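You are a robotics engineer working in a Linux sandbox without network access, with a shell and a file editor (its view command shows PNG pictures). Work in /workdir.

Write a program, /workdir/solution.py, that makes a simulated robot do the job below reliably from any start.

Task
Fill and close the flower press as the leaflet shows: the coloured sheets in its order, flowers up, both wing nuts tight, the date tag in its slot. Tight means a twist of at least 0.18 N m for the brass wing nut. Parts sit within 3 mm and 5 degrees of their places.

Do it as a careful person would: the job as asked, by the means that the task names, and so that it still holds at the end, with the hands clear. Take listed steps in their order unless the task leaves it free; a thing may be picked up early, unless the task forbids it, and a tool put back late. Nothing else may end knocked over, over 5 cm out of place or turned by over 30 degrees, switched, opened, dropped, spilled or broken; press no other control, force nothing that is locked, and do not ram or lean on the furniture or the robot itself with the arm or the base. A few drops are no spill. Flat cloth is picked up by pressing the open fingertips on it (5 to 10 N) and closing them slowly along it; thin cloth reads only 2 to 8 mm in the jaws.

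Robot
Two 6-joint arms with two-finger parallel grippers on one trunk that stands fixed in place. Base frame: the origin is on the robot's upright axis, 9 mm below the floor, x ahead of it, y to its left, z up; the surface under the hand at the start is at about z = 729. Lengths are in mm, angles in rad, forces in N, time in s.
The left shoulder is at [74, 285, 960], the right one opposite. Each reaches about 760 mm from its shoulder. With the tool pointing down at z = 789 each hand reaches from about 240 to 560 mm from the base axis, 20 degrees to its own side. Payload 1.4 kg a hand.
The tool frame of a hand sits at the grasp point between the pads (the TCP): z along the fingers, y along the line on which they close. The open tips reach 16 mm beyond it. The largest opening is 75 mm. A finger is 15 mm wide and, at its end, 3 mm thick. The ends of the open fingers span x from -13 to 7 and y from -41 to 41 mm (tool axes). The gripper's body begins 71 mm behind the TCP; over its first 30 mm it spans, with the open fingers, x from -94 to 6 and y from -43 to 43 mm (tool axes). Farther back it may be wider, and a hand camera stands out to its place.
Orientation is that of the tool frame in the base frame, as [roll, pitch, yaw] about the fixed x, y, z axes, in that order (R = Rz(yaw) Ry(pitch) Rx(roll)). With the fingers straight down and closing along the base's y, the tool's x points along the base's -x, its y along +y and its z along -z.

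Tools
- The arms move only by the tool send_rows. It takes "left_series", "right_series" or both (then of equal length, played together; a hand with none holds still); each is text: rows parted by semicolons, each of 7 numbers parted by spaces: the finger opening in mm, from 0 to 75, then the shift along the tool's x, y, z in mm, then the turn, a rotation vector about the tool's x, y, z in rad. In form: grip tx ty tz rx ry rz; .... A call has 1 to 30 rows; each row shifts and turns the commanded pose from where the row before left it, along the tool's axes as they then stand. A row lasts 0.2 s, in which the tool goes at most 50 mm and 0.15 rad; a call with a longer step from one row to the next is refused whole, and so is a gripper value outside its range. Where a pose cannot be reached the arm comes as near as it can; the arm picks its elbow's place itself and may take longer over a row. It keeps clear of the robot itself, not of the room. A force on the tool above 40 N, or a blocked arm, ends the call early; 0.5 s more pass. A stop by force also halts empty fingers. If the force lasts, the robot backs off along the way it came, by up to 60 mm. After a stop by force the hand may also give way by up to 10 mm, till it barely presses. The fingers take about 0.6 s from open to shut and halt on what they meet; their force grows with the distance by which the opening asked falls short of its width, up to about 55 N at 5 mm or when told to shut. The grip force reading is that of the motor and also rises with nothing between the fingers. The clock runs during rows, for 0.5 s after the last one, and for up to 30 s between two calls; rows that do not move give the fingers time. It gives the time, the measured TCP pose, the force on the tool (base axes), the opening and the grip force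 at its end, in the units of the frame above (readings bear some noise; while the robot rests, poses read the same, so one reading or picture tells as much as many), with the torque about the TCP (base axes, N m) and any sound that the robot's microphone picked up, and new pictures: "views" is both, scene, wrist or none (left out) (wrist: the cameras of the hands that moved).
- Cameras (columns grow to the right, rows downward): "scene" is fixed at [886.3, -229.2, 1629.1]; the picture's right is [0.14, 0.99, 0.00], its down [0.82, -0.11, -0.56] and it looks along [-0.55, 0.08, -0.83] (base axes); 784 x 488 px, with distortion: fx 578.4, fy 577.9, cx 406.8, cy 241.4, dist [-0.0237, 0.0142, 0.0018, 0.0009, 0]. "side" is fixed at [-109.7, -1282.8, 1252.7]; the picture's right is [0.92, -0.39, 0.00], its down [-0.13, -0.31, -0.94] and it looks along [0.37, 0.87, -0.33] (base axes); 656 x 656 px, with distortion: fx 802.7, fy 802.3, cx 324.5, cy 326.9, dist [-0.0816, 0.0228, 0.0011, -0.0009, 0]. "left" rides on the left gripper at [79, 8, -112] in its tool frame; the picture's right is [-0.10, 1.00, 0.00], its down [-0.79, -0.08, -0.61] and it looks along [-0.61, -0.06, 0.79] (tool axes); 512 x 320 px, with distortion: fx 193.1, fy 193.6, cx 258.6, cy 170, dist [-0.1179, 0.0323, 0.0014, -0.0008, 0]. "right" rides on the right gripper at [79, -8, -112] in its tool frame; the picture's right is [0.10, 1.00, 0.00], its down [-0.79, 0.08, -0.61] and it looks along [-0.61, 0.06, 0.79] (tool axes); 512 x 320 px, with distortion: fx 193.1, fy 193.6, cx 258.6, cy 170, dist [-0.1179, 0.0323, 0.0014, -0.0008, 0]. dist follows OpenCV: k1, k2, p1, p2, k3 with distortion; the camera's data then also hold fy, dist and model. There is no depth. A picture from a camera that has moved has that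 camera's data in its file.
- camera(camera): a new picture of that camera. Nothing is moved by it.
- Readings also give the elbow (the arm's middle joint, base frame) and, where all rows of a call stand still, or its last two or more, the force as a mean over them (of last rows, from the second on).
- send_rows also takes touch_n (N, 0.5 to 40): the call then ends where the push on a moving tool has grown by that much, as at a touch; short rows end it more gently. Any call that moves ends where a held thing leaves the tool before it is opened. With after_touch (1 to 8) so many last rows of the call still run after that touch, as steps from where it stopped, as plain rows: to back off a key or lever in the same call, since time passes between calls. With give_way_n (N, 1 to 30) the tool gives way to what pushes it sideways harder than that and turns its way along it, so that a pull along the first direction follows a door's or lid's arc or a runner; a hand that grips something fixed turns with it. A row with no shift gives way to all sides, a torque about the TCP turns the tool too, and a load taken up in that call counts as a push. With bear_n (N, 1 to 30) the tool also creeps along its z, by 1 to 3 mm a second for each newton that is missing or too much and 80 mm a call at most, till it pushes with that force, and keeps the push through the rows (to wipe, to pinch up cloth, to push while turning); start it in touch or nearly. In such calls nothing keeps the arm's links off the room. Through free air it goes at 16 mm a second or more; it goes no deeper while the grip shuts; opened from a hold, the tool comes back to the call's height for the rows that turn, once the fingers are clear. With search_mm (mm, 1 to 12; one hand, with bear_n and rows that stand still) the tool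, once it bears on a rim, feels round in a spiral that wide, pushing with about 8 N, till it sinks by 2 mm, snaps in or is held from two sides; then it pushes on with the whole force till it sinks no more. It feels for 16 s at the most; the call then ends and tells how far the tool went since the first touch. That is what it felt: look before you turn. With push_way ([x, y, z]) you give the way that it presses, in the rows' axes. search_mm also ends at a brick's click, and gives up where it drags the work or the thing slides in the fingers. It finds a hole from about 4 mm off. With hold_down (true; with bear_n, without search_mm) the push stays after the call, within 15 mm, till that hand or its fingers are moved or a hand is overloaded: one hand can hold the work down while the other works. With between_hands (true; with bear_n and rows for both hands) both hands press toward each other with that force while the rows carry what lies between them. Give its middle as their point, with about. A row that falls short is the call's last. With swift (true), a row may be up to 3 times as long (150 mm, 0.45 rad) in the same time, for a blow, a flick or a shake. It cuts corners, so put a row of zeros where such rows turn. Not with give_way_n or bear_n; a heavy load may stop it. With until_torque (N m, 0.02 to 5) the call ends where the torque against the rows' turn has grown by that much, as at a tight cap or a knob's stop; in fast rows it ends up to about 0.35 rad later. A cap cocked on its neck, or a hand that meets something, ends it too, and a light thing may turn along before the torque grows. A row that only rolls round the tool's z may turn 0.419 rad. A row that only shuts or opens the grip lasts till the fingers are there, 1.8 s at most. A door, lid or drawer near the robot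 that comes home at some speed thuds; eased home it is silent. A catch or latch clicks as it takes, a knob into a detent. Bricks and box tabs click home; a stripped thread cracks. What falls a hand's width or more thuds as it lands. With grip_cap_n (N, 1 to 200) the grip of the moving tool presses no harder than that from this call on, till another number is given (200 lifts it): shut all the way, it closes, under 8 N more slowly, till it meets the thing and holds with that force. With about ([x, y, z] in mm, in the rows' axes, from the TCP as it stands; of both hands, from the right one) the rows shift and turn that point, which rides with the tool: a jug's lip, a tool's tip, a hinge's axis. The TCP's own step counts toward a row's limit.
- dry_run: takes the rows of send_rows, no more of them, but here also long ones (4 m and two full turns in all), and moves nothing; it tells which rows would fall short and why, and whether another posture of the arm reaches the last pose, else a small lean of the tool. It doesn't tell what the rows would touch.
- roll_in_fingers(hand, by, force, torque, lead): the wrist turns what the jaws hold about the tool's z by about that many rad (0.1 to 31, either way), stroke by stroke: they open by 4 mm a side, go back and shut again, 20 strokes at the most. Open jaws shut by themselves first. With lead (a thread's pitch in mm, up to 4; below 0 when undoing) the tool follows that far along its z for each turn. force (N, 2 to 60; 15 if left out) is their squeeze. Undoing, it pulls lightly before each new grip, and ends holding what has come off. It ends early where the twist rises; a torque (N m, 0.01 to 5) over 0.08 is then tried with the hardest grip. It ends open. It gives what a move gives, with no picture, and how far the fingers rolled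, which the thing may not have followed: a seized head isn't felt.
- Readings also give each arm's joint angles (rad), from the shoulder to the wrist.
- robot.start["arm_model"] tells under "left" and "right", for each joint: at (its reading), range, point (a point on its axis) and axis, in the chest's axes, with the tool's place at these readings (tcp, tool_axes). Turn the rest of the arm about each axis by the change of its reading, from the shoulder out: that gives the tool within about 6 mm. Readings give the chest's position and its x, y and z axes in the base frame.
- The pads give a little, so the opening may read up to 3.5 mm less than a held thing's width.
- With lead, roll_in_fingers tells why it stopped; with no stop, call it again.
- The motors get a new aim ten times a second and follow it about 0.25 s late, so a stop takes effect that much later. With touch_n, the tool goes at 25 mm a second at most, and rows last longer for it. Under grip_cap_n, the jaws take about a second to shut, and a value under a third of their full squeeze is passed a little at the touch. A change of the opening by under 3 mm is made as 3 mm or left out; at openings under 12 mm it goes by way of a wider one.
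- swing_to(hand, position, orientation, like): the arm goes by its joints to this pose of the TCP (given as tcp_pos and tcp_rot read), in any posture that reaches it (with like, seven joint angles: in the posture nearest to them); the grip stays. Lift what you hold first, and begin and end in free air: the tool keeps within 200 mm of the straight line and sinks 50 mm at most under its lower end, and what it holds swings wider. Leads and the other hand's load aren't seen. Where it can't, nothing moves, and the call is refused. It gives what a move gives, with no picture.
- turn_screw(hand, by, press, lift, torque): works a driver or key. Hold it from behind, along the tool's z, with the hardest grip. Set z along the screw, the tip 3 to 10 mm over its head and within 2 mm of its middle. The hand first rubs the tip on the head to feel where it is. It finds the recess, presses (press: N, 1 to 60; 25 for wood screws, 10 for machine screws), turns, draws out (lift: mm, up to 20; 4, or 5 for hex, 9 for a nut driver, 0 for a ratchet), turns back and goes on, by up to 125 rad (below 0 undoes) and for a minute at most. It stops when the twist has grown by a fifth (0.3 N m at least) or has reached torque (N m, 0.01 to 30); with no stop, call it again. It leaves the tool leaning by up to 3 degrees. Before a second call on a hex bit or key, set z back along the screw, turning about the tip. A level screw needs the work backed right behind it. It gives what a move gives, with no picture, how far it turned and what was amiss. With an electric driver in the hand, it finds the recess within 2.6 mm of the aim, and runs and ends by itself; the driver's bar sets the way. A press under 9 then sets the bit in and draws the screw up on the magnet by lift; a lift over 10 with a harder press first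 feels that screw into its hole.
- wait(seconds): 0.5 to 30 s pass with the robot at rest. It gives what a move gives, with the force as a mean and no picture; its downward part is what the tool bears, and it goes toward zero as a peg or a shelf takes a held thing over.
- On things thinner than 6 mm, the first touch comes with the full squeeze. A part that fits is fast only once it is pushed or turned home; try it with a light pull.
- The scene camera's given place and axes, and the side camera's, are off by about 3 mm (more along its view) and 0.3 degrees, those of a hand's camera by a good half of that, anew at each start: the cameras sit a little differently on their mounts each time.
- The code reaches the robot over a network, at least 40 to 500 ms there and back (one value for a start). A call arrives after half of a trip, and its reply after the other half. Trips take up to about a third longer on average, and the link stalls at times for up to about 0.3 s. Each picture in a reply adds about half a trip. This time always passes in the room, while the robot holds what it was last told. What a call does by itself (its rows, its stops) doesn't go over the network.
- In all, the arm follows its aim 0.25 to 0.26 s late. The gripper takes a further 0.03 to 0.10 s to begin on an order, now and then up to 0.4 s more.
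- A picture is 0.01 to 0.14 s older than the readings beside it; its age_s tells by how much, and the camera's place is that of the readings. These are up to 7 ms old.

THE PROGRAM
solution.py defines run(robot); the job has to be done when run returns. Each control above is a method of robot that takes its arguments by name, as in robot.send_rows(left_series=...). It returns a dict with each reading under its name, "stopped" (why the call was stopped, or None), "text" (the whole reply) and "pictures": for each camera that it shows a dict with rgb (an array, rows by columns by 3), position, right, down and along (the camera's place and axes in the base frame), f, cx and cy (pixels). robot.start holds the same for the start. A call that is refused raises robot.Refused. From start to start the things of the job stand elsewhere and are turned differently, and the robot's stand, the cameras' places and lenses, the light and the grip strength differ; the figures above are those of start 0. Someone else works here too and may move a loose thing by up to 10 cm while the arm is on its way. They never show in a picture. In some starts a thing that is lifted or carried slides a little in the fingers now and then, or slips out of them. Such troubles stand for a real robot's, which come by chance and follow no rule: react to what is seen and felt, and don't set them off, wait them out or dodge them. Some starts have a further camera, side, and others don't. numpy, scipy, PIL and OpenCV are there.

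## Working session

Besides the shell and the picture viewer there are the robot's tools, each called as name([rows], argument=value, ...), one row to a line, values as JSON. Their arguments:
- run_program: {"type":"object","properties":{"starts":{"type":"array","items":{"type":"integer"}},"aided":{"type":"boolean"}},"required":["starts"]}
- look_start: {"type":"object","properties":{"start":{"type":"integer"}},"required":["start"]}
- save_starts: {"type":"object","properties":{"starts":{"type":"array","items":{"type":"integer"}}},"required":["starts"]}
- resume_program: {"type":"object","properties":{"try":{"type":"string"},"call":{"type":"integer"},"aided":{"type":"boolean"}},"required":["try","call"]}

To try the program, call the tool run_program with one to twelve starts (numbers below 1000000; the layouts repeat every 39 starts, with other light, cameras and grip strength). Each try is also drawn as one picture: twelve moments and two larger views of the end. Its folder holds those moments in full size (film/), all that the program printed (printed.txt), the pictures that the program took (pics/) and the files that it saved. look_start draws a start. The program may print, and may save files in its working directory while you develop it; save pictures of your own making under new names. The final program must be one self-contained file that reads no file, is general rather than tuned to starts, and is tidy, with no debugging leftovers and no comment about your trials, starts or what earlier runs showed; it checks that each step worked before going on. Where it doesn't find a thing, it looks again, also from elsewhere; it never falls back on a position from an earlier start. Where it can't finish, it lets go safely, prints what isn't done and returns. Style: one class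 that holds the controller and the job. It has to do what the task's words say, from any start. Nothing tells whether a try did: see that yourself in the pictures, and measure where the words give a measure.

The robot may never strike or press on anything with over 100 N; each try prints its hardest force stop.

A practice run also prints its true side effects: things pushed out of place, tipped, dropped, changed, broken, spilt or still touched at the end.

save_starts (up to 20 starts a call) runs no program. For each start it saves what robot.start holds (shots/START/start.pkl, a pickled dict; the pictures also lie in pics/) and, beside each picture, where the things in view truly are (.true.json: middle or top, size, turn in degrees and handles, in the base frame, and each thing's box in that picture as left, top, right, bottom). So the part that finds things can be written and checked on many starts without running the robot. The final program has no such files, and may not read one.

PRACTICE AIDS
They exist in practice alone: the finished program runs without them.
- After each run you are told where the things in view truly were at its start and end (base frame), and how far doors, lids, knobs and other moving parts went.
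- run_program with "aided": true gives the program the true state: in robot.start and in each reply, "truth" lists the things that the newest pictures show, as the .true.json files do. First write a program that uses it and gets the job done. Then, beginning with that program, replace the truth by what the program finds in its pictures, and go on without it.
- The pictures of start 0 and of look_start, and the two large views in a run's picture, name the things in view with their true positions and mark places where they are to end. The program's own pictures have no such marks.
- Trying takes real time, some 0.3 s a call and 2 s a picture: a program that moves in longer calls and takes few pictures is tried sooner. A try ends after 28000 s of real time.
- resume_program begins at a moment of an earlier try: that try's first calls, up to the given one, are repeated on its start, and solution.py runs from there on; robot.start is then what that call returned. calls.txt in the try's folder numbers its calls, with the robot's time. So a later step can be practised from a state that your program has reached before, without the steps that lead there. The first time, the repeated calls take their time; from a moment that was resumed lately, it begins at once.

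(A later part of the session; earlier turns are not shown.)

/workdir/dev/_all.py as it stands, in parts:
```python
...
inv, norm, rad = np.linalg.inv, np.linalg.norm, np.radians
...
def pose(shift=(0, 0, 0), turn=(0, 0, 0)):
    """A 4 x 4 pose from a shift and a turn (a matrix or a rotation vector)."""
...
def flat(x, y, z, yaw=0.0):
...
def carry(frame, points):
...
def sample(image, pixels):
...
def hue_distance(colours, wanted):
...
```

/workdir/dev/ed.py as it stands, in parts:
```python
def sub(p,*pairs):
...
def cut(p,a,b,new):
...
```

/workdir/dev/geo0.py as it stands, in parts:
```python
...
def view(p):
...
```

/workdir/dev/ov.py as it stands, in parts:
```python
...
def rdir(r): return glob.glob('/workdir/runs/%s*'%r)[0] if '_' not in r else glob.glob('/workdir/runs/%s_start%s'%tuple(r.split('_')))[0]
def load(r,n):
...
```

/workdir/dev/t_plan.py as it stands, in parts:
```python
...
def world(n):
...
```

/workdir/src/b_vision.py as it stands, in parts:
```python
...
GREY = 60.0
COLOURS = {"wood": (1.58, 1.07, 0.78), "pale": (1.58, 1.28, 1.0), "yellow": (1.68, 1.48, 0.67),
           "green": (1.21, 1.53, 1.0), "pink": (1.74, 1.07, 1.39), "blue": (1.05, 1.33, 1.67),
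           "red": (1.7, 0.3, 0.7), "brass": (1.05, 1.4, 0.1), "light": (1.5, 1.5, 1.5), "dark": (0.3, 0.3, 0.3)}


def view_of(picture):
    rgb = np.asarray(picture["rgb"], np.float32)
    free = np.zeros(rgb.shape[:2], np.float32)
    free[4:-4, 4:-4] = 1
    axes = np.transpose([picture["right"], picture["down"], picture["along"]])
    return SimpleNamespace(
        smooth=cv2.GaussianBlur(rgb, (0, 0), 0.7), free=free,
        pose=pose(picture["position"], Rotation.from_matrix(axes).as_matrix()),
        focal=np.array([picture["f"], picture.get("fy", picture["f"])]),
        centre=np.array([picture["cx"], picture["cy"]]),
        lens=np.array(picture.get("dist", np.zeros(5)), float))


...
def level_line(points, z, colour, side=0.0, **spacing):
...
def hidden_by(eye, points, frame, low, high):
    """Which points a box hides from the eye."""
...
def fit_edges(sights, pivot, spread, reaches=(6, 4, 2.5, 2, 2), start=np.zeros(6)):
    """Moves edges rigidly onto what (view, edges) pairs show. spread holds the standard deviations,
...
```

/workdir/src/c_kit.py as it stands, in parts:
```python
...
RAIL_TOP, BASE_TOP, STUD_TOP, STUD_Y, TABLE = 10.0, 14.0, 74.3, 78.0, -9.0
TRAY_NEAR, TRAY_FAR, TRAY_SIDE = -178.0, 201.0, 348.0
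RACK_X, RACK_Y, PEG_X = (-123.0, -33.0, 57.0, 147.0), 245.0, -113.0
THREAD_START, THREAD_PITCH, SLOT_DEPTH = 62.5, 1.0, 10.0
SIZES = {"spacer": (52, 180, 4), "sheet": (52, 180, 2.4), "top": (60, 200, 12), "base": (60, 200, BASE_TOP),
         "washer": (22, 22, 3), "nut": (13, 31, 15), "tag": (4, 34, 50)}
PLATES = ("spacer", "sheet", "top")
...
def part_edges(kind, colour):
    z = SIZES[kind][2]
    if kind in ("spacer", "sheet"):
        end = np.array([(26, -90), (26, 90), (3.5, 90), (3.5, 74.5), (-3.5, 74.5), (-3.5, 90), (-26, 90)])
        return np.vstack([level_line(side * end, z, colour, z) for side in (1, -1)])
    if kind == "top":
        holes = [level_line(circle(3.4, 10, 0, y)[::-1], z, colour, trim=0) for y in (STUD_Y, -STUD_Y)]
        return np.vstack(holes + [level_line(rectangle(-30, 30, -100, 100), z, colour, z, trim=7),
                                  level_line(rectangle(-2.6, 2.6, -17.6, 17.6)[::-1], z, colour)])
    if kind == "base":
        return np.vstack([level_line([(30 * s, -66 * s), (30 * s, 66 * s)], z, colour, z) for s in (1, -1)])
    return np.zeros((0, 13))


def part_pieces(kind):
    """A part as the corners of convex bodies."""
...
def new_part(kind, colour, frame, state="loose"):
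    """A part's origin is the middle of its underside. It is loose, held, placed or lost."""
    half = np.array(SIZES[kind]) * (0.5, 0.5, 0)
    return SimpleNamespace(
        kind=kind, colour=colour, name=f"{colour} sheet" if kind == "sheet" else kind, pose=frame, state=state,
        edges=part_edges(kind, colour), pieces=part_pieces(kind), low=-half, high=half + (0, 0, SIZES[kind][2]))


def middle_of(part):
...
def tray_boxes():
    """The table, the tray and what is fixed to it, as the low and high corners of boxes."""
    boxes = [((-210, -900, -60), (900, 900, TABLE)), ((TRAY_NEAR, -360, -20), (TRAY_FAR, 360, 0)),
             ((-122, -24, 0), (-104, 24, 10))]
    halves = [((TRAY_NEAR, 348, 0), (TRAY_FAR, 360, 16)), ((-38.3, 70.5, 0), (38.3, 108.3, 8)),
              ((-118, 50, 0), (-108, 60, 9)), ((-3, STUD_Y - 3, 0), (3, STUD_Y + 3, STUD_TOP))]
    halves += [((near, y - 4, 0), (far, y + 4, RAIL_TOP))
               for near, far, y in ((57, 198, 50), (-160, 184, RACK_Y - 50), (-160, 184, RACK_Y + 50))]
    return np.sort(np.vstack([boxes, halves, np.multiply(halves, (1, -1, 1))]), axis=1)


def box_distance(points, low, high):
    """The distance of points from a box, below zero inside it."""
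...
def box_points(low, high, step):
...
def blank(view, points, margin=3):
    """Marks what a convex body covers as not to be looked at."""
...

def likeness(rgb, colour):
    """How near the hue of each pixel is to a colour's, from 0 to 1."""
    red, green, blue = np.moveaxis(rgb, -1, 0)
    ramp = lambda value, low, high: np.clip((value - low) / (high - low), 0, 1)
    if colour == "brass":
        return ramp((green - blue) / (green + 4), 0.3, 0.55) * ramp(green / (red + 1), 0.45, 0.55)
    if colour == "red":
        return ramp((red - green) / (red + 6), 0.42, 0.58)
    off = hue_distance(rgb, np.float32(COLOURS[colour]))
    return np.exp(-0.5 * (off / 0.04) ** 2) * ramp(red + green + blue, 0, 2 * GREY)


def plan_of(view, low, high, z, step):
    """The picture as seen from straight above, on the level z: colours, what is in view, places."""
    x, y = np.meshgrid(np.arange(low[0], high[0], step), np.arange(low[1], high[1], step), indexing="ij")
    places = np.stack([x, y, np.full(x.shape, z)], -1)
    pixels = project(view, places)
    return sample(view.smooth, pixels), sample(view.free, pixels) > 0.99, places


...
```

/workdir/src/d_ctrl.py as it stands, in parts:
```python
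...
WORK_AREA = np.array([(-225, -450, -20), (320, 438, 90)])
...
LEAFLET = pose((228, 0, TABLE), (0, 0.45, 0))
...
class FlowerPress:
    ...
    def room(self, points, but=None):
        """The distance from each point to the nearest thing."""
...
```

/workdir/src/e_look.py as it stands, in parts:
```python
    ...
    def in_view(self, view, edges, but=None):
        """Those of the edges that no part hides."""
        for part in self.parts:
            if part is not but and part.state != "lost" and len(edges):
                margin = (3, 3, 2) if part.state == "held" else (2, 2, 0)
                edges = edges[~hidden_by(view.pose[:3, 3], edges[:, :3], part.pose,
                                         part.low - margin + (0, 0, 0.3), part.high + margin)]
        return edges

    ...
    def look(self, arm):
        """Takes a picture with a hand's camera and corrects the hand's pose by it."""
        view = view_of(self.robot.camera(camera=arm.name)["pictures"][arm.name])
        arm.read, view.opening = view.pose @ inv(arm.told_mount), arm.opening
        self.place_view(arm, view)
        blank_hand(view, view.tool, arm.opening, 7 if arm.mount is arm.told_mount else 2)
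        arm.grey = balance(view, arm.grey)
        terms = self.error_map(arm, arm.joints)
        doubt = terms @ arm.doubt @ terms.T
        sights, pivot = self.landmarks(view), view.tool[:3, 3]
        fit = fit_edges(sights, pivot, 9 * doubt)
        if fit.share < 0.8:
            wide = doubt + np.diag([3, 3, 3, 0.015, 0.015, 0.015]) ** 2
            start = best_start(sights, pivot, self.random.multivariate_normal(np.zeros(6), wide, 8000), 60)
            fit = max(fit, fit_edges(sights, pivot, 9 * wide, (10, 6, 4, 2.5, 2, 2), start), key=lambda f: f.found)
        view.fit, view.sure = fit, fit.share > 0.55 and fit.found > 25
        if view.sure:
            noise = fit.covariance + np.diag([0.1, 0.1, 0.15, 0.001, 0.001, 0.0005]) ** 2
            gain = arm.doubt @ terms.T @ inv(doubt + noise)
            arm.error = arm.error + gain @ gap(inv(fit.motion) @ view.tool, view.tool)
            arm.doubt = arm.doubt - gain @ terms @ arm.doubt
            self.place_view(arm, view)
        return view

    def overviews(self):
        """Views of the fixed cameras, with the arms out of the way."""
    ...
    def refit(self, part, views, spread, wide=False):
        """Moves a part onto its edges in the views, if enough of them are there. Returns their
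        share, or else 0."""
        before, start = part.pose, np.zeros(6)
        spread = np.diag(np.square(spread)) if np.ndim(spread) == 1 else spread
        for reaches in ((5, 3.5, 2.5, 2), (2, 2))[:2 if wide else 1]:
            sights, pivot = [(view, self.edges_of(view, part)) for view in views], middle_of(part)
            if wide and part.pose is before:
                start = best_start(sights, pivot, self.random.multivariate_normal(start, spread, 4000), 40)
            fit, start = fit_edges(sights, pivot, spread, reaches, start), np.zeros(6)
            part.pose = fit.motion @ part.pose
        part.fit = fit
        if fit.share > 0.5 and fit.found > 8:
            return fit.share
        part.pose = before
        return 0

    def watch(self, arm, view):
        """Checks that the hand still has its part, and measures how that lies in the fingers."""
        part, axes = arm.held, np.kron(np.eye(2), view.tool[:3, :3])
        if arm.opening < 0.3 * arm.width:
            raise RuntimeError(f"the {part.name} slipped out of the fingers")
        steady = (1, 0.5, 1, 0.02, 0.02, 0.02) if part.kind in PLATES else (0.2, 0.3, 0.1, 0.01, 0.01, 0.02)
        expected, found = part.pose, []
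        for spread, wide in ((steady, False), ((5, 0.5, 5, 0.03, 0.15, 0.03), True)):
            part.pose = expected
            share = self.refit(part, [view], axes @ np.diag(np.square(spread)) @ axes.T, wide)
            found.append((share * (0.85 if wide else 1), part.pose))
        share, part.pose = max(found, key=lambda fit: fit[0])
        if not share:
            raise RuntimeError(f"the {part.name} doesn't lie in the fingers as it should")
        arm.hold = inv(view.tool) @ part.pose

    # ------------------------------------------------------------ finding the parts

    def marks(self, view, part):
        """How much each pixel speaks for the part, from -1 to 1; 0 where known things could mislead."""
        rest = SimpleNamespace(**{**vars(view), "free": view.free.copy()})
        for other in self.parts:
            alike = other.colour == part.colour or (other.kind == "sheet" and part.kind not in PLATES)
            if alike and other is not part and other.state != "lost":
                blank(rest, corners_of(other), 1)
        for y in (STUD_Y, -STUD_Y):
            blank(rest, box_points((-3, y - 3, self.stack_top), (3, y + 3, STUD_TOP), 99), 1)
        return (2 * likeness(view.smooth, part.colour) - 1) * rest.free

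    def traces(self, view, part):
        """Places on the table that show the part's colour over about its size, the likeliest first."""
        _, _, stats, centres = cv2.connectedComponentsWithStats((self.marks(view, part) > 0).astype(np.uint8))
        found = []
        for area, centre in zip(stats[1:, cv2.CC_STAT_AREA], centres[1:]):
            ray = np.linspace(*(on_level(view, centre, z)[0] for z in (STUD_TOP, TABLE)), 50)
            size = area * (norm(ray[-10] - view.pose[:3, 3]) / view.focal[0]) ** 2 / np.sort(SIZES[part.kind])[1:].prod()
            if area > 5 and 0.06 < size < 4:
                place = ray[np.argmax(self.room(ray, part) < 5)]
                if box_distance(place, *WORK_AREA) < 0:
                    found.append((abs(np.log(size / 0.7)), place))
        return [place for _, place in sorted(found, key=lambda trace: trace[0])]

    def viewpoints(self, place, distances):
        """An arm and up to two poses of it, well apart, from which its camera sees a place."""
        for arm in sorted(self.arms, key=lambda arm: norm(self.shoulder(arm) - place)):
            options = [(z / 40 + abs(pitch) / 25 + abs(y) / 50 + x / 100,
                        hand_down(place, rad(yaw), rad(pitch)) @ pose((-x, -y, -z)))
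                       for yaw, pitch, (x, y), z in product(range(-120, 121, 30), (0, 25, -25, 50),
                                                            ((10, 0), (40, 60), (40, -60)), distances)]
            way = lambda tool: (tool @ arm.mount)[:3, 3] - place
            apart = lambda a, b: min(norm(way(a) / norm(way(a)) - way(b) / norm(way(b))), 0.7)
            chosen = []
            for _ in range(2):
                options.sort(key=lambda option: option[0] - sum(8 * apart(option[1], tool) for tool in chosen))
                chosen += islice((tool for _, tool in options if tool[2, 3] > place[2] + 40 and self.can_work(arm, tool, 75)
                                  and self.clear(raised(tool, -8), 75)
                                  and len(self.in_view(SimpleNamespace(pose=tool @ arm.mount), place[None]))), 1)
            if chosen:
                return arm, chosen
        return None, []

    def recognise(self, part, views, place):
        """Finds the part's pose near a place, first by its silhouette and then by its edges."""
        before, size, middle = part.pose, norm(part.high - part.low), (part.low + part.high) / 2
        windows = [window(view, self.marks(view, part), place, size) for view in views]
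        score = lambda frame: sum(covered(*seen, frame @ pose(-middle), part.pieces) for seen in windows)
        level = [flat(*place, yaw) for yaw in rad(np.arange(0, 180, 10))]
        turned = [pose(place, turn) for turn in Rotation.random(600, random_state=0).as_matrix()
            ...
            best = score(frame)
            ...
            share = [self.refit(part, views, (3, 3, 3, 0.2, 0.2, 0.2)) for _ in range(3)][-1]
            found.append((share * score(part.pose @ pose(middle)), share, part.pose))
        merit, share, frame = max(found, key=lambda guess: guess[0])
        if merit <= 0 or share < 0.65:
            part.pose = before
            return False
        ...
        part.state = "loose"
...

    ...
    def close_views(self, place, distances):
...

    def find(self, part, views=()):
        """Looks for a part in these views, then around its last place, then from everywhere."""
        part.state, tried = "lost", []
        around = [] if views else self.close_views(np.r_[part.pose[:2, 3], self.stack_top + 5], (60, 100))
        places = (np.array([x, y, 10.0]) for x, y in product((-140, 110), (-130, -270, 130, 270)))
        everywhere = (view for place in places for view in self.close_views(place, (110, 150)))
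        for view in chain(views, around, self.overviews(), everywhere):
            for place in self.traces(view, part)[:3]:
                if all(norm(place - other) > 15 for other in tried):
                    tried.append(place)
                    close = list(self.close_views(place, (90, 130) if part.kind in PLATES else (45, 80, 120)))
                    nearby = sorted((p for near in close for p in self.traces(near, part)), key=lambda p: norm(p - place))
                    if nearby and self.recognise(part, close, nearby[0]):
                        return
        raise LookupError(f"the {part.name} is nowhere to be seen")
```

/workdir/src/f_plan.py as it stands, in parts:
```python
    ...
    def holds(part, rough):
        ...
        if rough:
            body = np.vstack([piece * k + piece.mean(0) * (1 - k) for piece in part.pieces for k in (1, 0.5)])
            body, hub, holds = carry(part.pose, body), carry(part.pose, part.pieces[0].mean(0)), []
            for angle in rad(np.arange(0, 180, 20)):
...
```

```bash
cd /workdir/dev; python3 - <<'EOF'
from ed import *
import numpy as np
B=np.array([[2,-1,-1],[0,3**.5,-3**.5]])/6**.5
c={k:tuple((b*(1+.03*s*np.array([np.cos(np.radians(a)),np.sin(np.radians(a))])@B)).round(2).tolist()) for k,(a,s,b) in dict(wood=(25,15,1.15),pale=(29,10,1.3),yellow=(46,14,1.35),green=(105,5.8,1.33),pink=(-32,8.5,1.5),blue=(-138,10,1.5),red=(1,30,.5),brass=(40,24,.7)).items()}
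t=', '.join('"%s": %s'%kv for kv in c.items()).replace(' "green"','\n           "green"').replace(' "red"','\n           "red"')
cut('src/b_vision.py','COLOURS = {','\n\n\ndef view_of','COLOURS = {'+t+', "light": (1.5, 1.5, 1.5), "dark": (0.3, 0.3, 0.3)}')
cut('src/c_kit.py','def likeness','def plan_of','''def likeness(rgb, colour):
    """How much each pixel is of a colour's hue and at least about as vivid, from 0 to 1."""
    tint = lambda colours: (colours + 1) / (colours.sum(-1, keepdims=True) + 3) - 1 / 3
    seen, wanted = tint(rgb), tint(np.float32(COLOURS[colour]) * GREY)
    vivid = np.maximum(seen @ wanted / (wanted @ wanted), 0)
    off = norm(seen - vivid[..., None] * wanted, axis=-1) / (0.013 + 0.06 * vivid * norm(wanted))
    return np.exp(-0.5 * off ** 2) * np.clip(4 * (vivid - 0.55), 0, 1)


''')
sub('src/c_kit.py',('''(TRAY_FAR, 360, 0)),
             ((-122, -24, 0), (-104, 24, 10))]''','(TRAY_FAR, 360, 0)), TAG_HOLDER]'),
('SIZES = {','TAG_HOLDER = np.array([(PEG_X - 9, -24, 0), (PEG_X + 9, 24, 9.9)])\nSIZES = {'),('"sheet": (52, 180, 2.4)','"sheet": (52, 180, 2)'),
('''    z = SIZES[kind][2]
    if kind in ("spacer", "sheet"):''','''    z = SIZES[kind][2]
    if kind in ("spacer", "sheet"):'''),('level_line(side * end, z, colour, z)','level_line(side * end, z + 0.6, colour, z)'))
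sub('src/e_look.py',('''        """Those of the edges that no part hides."""
''','''        """Those of the edges that nothing hides."""
        edges = edges[~hidden_by(view.pose[:3, 3], edges[:, :3], np.eye(4), *TAG_HOLDER)]
'''),
('''            fit = max(fit, fit_edges(sights, pivot, 9 * wide, (10, 6, 4, 2.5, 2, 2), start), key=lambda f: f.found)
        view.fit, view.sure = fit, fit.share > 0.55 and fit.found > 25
''','''            other = fit_edges(sights, pivot, 9 * wide, (10, 6, 4, 2.5, 2, 2), start)
            fit = other if other.share > fit.share + 0.15 else fit
        view.fit, view.sure = fit, fit.share > 0.65 and fit.found > 30
'''),
('fit.share > 0.5 and fit.found > 8','fit.share > 0.6 and fit.found > 8'),
('''        for y in (STUD_Y, -STUD_Y):
            blank(rest, box_points((-3, y - 3, self.stack_top), (3, y + 3, STUD_TOP), 99), 1)
''','''        for box in self.boxes[self.boxes[:, 1, 2] > RAIL_TOP]:
            blank(rest, box_points(*box, 99), 1)
'''),
('if box_distance(place, *WORK_AREA) < 0:','if box_distance(place, *WORK_AREA) < 0 and (place[2] < 5 or carry(inv(LEAFLET), place)[0] < -6):'),
('(0, 25, -25, 50)','(0, 25, -25, 45)'),
('''            found.append((share * score(part.pose @ pose(middle)), share, part.pose))
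        merit, share, frame = max(found, key=lambda guess: guess[0])
        if merit <= 0 or share < 0.65:
''','''            likely = share > 0.7 and abs(self.room(carry(part.pose, part.skin), part).min()) < 4
            found.append((likely * share * score(part.pose @ pose(middle)), part.pose))
        merit, frame = max(found, key=lambda guess: guess[0])
        if merit <= 0:
'''))
cut('src/e_look.py','    def watch(','    # ------------------------------------------------------------ finding','''    def watch(self, arm, view):
        """Checks that the hand still has its part, and follows the part if it has slid in the fingers."""
        part, axes = arm.held, np.kron(np.eye(2), view.tool[:3, :3])
        if arm.opening < 0.3 * arm.width:
            raise RuntimeError(f"the {part.name} slipped out of the fingers")
        axes[:3, 3:] = np.cross(view.tool[:3, :3].T, middle_of(part) - carry(view.tool, (0, 0, 10))).T
        expected, found = part.pose, []
        for spread, handicap in (((0.12, 0.2, 0.15, 0.003, 0.01, 0.01), 0), ((4, 0.4, 4, 0.02, 0.15, 0.02), 0.12)):
            part.pose = expected
            share = self.refit(part, [view], axes @ np.diag(np.square(spread)) @ axes.T, wide=handicap > 0)
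            found.append((share - handicap, part.pose))
        share, part.pose = max(found, key=lambda fit: fit[0])
        if share <= 0:
            raise RuntimeError(f"the {part.name} doesn't lie in the fingers as it should")
        arm.hold = inv(view.tool) @ part.pose

''')
cut('src/e_look.py','    def find(',None,'''    def find(self, part, views=()):
        """Looks for a part where these views hint at it, or else at its last place; then everywhere."""
        part.state, tried = "lost", []
        places = (np.array([x, y, 10.0]) for x, y in product((-140, 110), (-130, -270, 130, 270)))
        everywhere = (view for place in places for view in self.close_views(place, (110, 150)))
        hints = (place for view in chain(views, self.overviews(), everywhere) for place in self.traces(view, part)[:3])
        fall = np.linspace(middle_of(part), np.r_[middle_of(part)[:2], TABLE], 60)
        for place in chain([] if views else [fall[np.argmax(self.room(fall) < 5)]], hints):
            for _ in range(2):
                if any(norm(place - other) < 15 for other in tried):
                    break
                tried.append(place)
                close = list(self.close_views(place, (90, 130) if part.kind in PLATES else (45, 80, 120)))
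                traces = [trace for view in close for trace in self.traces(view, part)]
                place = min(traces, key=lambda trace: norm(trace - tried[-1]), default=place)
                if traces and norm(place - tried[-1]) < 50 and self.recognise(part, close, place):
                    return
        raise LookupError(f"the {part.name} is nowhere to be seen")
''')
sub('src/c_kit.py',('''    half = np.array(SIZES[kind]) * (0.5, 0.5, 0)
''','''    half, pieces = np.array(SIZES[kind]) * (0.5, 0.5, 0), part_pieces(kind)
    low, high = -half, half + (0, 0, SIZES[kind][2])
    skin = box_points(low, high, 5) if kind in PLATES else np.vstack(
        [piece * k + piece.mean(0) * (1 - k) for piece in pieces for k in (1, 0.5)])
'''),('pieces=part_pieces(kind), low=-half, high=half + (0, 0, SIZES[kind][2]))','pieces=pieces, skin=skin, low=low, high=high)'))
sub('src/f_plan.py',('''            body = np.vstack([piece * k + piece.mean(0) * (1 - k) for piece in part.pieces for k in (1, 0.5)])
''',''),('carry(part.pose, body), carry','carry(part.pose, part.skin), carry'))
EOF
grep -A3 "^COLOURS" ../src/b_vision.py; OMP_NUM_THREADS=1 python3 t4.py | head -8
cat > t9.py <<'EOF'
from t_plan import *
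for n,V in pickle.load(open('/tmp/startviews.pkl','rb')):
    s=world(n);o=''
    for kind in ('nut','washer','tag','sheet','top'):
      P=[p for p in s.parts if p.kind==kind]
      for p in P:p.state='lost'
      for k,v in V[:1]+V[-2:]*(kind=='nut'):
        for p in P:
            T=s.traces(v,p);d=[norm((t-middle_of(p))[:2]) for t in T];o+=str(np.argmin(d)) if T and min(d)<30 else '-'
        o+='/%d '%len(T)
      for p in P:p.state='loose'
    print(n,o,end='| ' if n%2==0 else '\n')
EOF
OMP_NUM_THREADS=1 python3 t9.py
```

```text
COLOURS = {"wood": (1.53, 1.11, 0.8), "pale": (1.58, 1.29, 1.03), "yellow": (1.67, 1.48, 0.9),
           "green": (1.28, 1.51, 1.2), "pink": (1.76, 1.22, 1.51), "blue": (1.23, 1.42, 1.85),
           "red": (0.87, 0.32, 0.31), "brass": (1.02, 0.77, 0.31), "light": (1.5, 1.5, 1.5), "dark": (0.3, 0.3, 0.3)}

look [0.97 0.07] [ 0.86 -0.14] false [0.17 0.38 0.62]
tag 48 [0.9 0. ] [0.08 0.47] 0.72
washer 89 [0.97 0.29] [0.04 0.64] 0.82
spacer 10 [0.97 0.16] [0.07 0.36] 0.75
nut 24 [ 0.83 -0.51] [0.07 1.09] 0.66
sheet 7 [1.   0.27] [0.   0.19] 0.99
top 4 [0.98 0.29] [0.03 0.13] 0.94
('pink sheet', 1) 4 [ 0.85 -1.37 -0.07  9.65 -0.05 -0.41] [0.26 0.18 0.01 0.48 0.12 0.25]
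0 23/8 12/4 51/6 21/7 0/2 0000/1 2/3 | 1 12/5 01/2 01/3 10/5 0/1 -000/2 0/2 
2 10/3 10/2 10/2 10/3 0/1 0000/3 0/1 | 3 01/4 10/4 03/7 10/4 0/1 0000/1 0/2 
4 10/7 10/2 01/2 10/7 0/1 0000/2 0/1 | 5 20/5 10/3 01/4 10/5 0/1 0000/3 0/1 
6 01/11 10/9 -0/1 10/11 0/1 0000/1 0/2 | 7 01/2 02/4 12/5 10/2 0/1 0000/1 0/2 
8 20/5 21/4 10/2 20/5 0/1 0000/2 0/2 | 9 31/12 10/5 13/5 20/9 0/1 0000/2 0/2 
10 21/5 20/3 02/13 01/5 0/1 00--/1 0/2 | 11 26/8 01/4 10/3 25/8 -/1 0-00/2 0/2 
12 27/10 --/0 01/4 42/10 0/1 0000/1 1/6 | 13 21/7 01/3 02/4 10/7 0/1 0000/2 0/2 
14 10/4 10/6 40/9 10/5 -/2 0000/1 0/4 | 15 10/3 01/3 10/4 01/3 0/1 0000/1 1/2 
16 05/12 01/4 -0/2 10/12 1/2 0000/1 1/2 | 17 14/7 01/7 12/7 -0/7 -/0 0000/2 0/1 
18 20/3 10/6 -1/2 21/3 0/1 0000/4 0/1 | 19 2-/8 21/4 10/2 23/9 1/2 0000/1 0/3 
20 31/5 12/4 01/8 10/5 0/1 0000/2 0/1 | 21 23/10 1-/2 20/3 20/10 0/1 0000/1 0/2 
22 14/7 10/2 02/4 10/7 0/1 0000/3 1/2 | 23 45/12 30/7 92/10 30/12 0/1 0000/1 0/3 
24 03/4 -0/4 12/6 10/4 0/1 0000/4 0/1 | 25 10/3 10/2 02/7 01/3 0/1 0000/1 0/1 
26 10/3 -0/1 20/3 10/3 0/1 0000/2 0/1 | 27 01/5 01/4 --/0 01/5 0/1 0--0/2 0/2 
28 21/7 --/3 10/2 20/7 0/1 0000/3 0/1 | 29 21/4 -0/4 21/4 -1/4 0/1 0000/3 0/3 
30 14/7 01/3 -0/5 12/6 -/2 0000/1 2/3 | 31 14/6 10/4 -0/5 30/5 0/1 0000/4 0/3 
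32 01/5 30/8 10/6 10/5 0/1 0000/1 0/2 | 33 21/6 0-/4 -0/10 20/6 0/1 0000/2 0/1 
34 01/6 03/6 -0/1 10/6 0/1 0000/2 0/1 | 35 32/6 02/5 01/3 02/6 -/2 -000/2 0/3 
36 43/6 4-/9 -0/2 20/6 0/1 0--0/2 0/1 | 37 10/11 10/3 02/4 -0/10 -/0 0000/2 0/3 
38 02/11 0-/1 0-/3 10/10 0/1 0000/3 0/1 | 
```

```bash
cd /workdir/dev; cat > t10.py <<'EOF'
from ov import *
import lib,t_nut,time
N=[int(os.path.basename(f)[1:5]) for f in sorted(glob.glob(rdir('015')+'/v*.pkl'))];N=[n for n in N if n<465 and not 190<n<290]
D=[load('015',n) for n in N[:10]+N[10::4]]
def mk(k,hg,c,ng):
  def es(view, edges, pixels, normals, offsets):
    offsets = np.r_[offsets[0] - 0.5, offsets, offsets[-1] + 0.5]
    line = pixels[:, None] + offsets[:, None] * normals[:, None]
    across = (normals[:, ::-1] * (1, -1))[:, None]
    colours = sum(sample(view.smooth, line + k * across) for k in (-1.2, 0, 1.2)) / 3
    if ng: colours=colours*np.minimum(1,ng/colours.mean(2,keepdims=True).clip(1))
    change, wanted = colours[:, :-2] - colours[:, 2:], edges[:, None, 9:12]
    fading = change@c/norm(c)
    hue = hue_distance(colours, wanted)
    return np.minimum(norm(change, axis=2), k * np.maximum(fading, hg*(hue[:, 2:] - hue[:, :-2]) * colours[:, 1:-1].sum(2)))
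  return es
for a in [(2,1,(.12,-.13,-.59),0),(2,0,(.12,-.13,-.59),0),(1,0,(.15,.5,-.8),0),(2,0,(.15,.5,-.8),0),(2,1,(.15,.5,-.8),0),(1,0,(.15,.3,-.8),0),(2,0,(.15,.3,-.8),0),(2,0,(.15,.4,-.8),70),(2,1,(.12,-.13,-.59),70)]:
    lib.edge_slopes=mk(*a);R={}
    for s,v in D:
      for p in s.parts:
        if p.state=='loose' and p.colour=='brass' and norm(p.pose[:3,3]-v.tool[:3,3])<170:
            b=p.pose;s.refit(p,[v],(1,1,3,.01,.01,.02))
            if p.fit.seen>15: R.setdefault(p.kind,[]).append([p.fit.share,*p.fit.step[:3]])
            p.pose=b
            if p.kind=='nut' and p.fit.seen>15:
              p.pose=b@flat(0,0,0,1.2);s.refit(p,[v],(1,1,3,.01,.01,.02));p.pose=b;R.setdefault('wrong',[]).append([p.fit.share])
    print(a,*[(k,str(np.mean(x,0)),str(np.std(x,0))) for k,x in R.items()])
EOF
OMP_NUM_THREADS=1 python3 t10.py | tr -d "'"; cat > t9.py <<'EOF'
from t_plan import *
for n,V in pickle.load(open('/tmp/startviews.pkl','rb')):
    s=world(n);P=[p for p in s.parts if p.kind=='nut']
    for p in P:p.state='lost'
    for k,v in V:
        T=[t.round().astype(int).tolist() for t in s.traces(v,p)[:3] if min(norm((t-middle_of(p))[:2]) for p in P)>25]
        if T and k=='hand':print(n,*T,end='; ')
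EOF
OMP_NUM_THREADS=1 python3 t9.py | tr -d ','
```

```text
(2, 1, (0.12, -0.13, -0.59), 0) (washer, [ 0.98 -0.27 -0.22  0.15], [0.03 0.48 0.32 0.65]) (nut, [ 0.83  0.28 -0.45 -0.37], [0.07 0.33 0.24 1.05]) (wrong, [0.37], [0.11])
(2, 0, (0.12, -0.13, -0.59), 0) (washer, [ 0.94 -0.32 -0.25 -0.27], [0.06 0.39 0.34 0.89]) (nut, [ 0.8   0.3  -0.46 -0.44], [0.07 0.32 0.22 1.02]) (wrong, [0.35], [0.1])
(1, 0, (0.15, 0.5, -0.8), 0) (washer, [ 0.99 -0.37 -0.17 -0.21], [0.02 0.47 0.37 0.66]) (nut, [ 0.94  0.12 -0.41  0.28], [0.05 0.24 0.27 0.7 ]) (wrong, [0.3], [0.04])
(2, 0, (0.15, 0.5, -0.8), 0) (washer, [ 1.   -0.72 -0.17 -0.14], [0.01 0.63 0.49 0.74]) (nut, [ 0.94  0.15 -0.36  0.21], [0.03 0.3  0.27 0.71]) (wrong, [0.38], [0.06])
(2, 1, (0.15, 0.5, -0.8), 0) (washer, [ 1.   -0.6  -0.18  0.01], [0.01 0.7  0.48 0.84]) (nut, [ 0.88  0.22 -0.47 -0.39], [0.08 0.31 0.27 0.99]) (wrong, [0.37], [0.05])
(1, 0, (0.15, 0.3, -0.8), 0) (washer, [ 0.96 -0.12 -0.24 -0.16], [0.04 0.36 0.3  0.77]) (nut, [ 0.9   0.14 -0.38  0.28], [0.08 0.22 0.24 0.91]) (wrong, [0.3], [0.03])
(2, 0, (0.15, 0.3, -0.8), 0) (washer, [ 0.99 -0.59 -0.2  -0.17], [0.02 0.54 0.41 0.63]) (nut, [ 0.89  0.19 -0.46 -0.29], [0.07 0.32 0.26 0.96]) (wrong, [0.35], [0.06])
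(2, 0, (0.15, 0.4, -0.8), 70) (washer, [ 1.   -0.44 -0.26  0.27], [0.01 0.75 0.44 1.08]) (nut, [ 0.91  0.17 -0.38  0.03], [0.07 0.3  0.24 0.99]) (wrong, [0.35], [0.04])
(2, 1, (0.12, -0.13, -0.59), 70) (washer, [ 0.97 -0.21 -0.24  0.42], [0.05 0.54 0.32 0.97]) (nut, [ 0.82  0.27 -0.44 -0.33], [0.07 0.33 0.22 1.19]) (wrong, [0.34], [0.07])
0 [-37 -426 -6]; 0 [-215 280 -9] [-154 -427 -6]; 1 [-151 -435 -6]; 3 [126 -42 5]; 3 [132 -26 5] [-179 -445 -6]; 5 [-94 -277 15]; 5 [129 -39 5]; 6 [-94 -279 15]; 7 [49 -442 -6]; 7 [-193 -447 -6]; 8 [10 -286 10]; 9 [-94 -278 15]; 9 [-215 310 -9] [-206 -5 74]; 10 [-89 -286 8]; 10 [-195 -403 -6]; 11 [-96 -180 17]; 11 [-18 -440 -6]; 12 [-153 -185 15]; 13 [126 41 11]; 13 [133 -6 5]; 14 [-64 -188 6]; 14 [116 438 64] [-177 -404 -6]; 15 [-94 -277 15]; 15 [-34 -63 17]; 16 [-221 -113 74]; 16 [-111 -400 -6]; 17 [-94 -278 15]; 17 [110 436 74]; 18 [-94 -275 15]; 18 [132 -21 5]; 19 [-220 -102 74]; 20 [-37 -448 -6]; 20 [-88 -426 -6]; 21 [51 38 5]; 21 [131 -37 5]; 22 [-219 205 74]; 23 [131 -21 5] [198 15 27]; 24 [-94 -180 15] [-65 -187 10]; 24 [-184 -429 -6]; 25 [12 -448 -6]; 26 [133 3 5]; 27 [-93 -278 15]; 28 [130 61 5] [197 59 27] [131 -11 5]; 29 [11 -432 -6] [115 436 52]; 29 [135 -15 5]; 30 [-94 -279 15]; 30 [-27 -449 -6] [-31 -426 -6]; 31 [-95 -178 17]; 31 [-190 -445 -6] [-154 -285 13]; 32 [-89 -286 10] [-222 137 74]; 32 [-213 -159 74]; 33 [-200 -26 74] [-94 -180 15]; 33 [108 436 66] [198 -33 27]; 34 [49 -446 -6] [128 436 57]; 35 [-31 -436 -6]; 35 [128 -38 5]; 36 [132 -43 6] [55 -34 10] [121 45 15]; 36 [129 -38 5]; 37 [-94 -275 15]; 37 [-214 -120 -6]; 38 [-113 -407 -6] [129 -36 5]; 
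```

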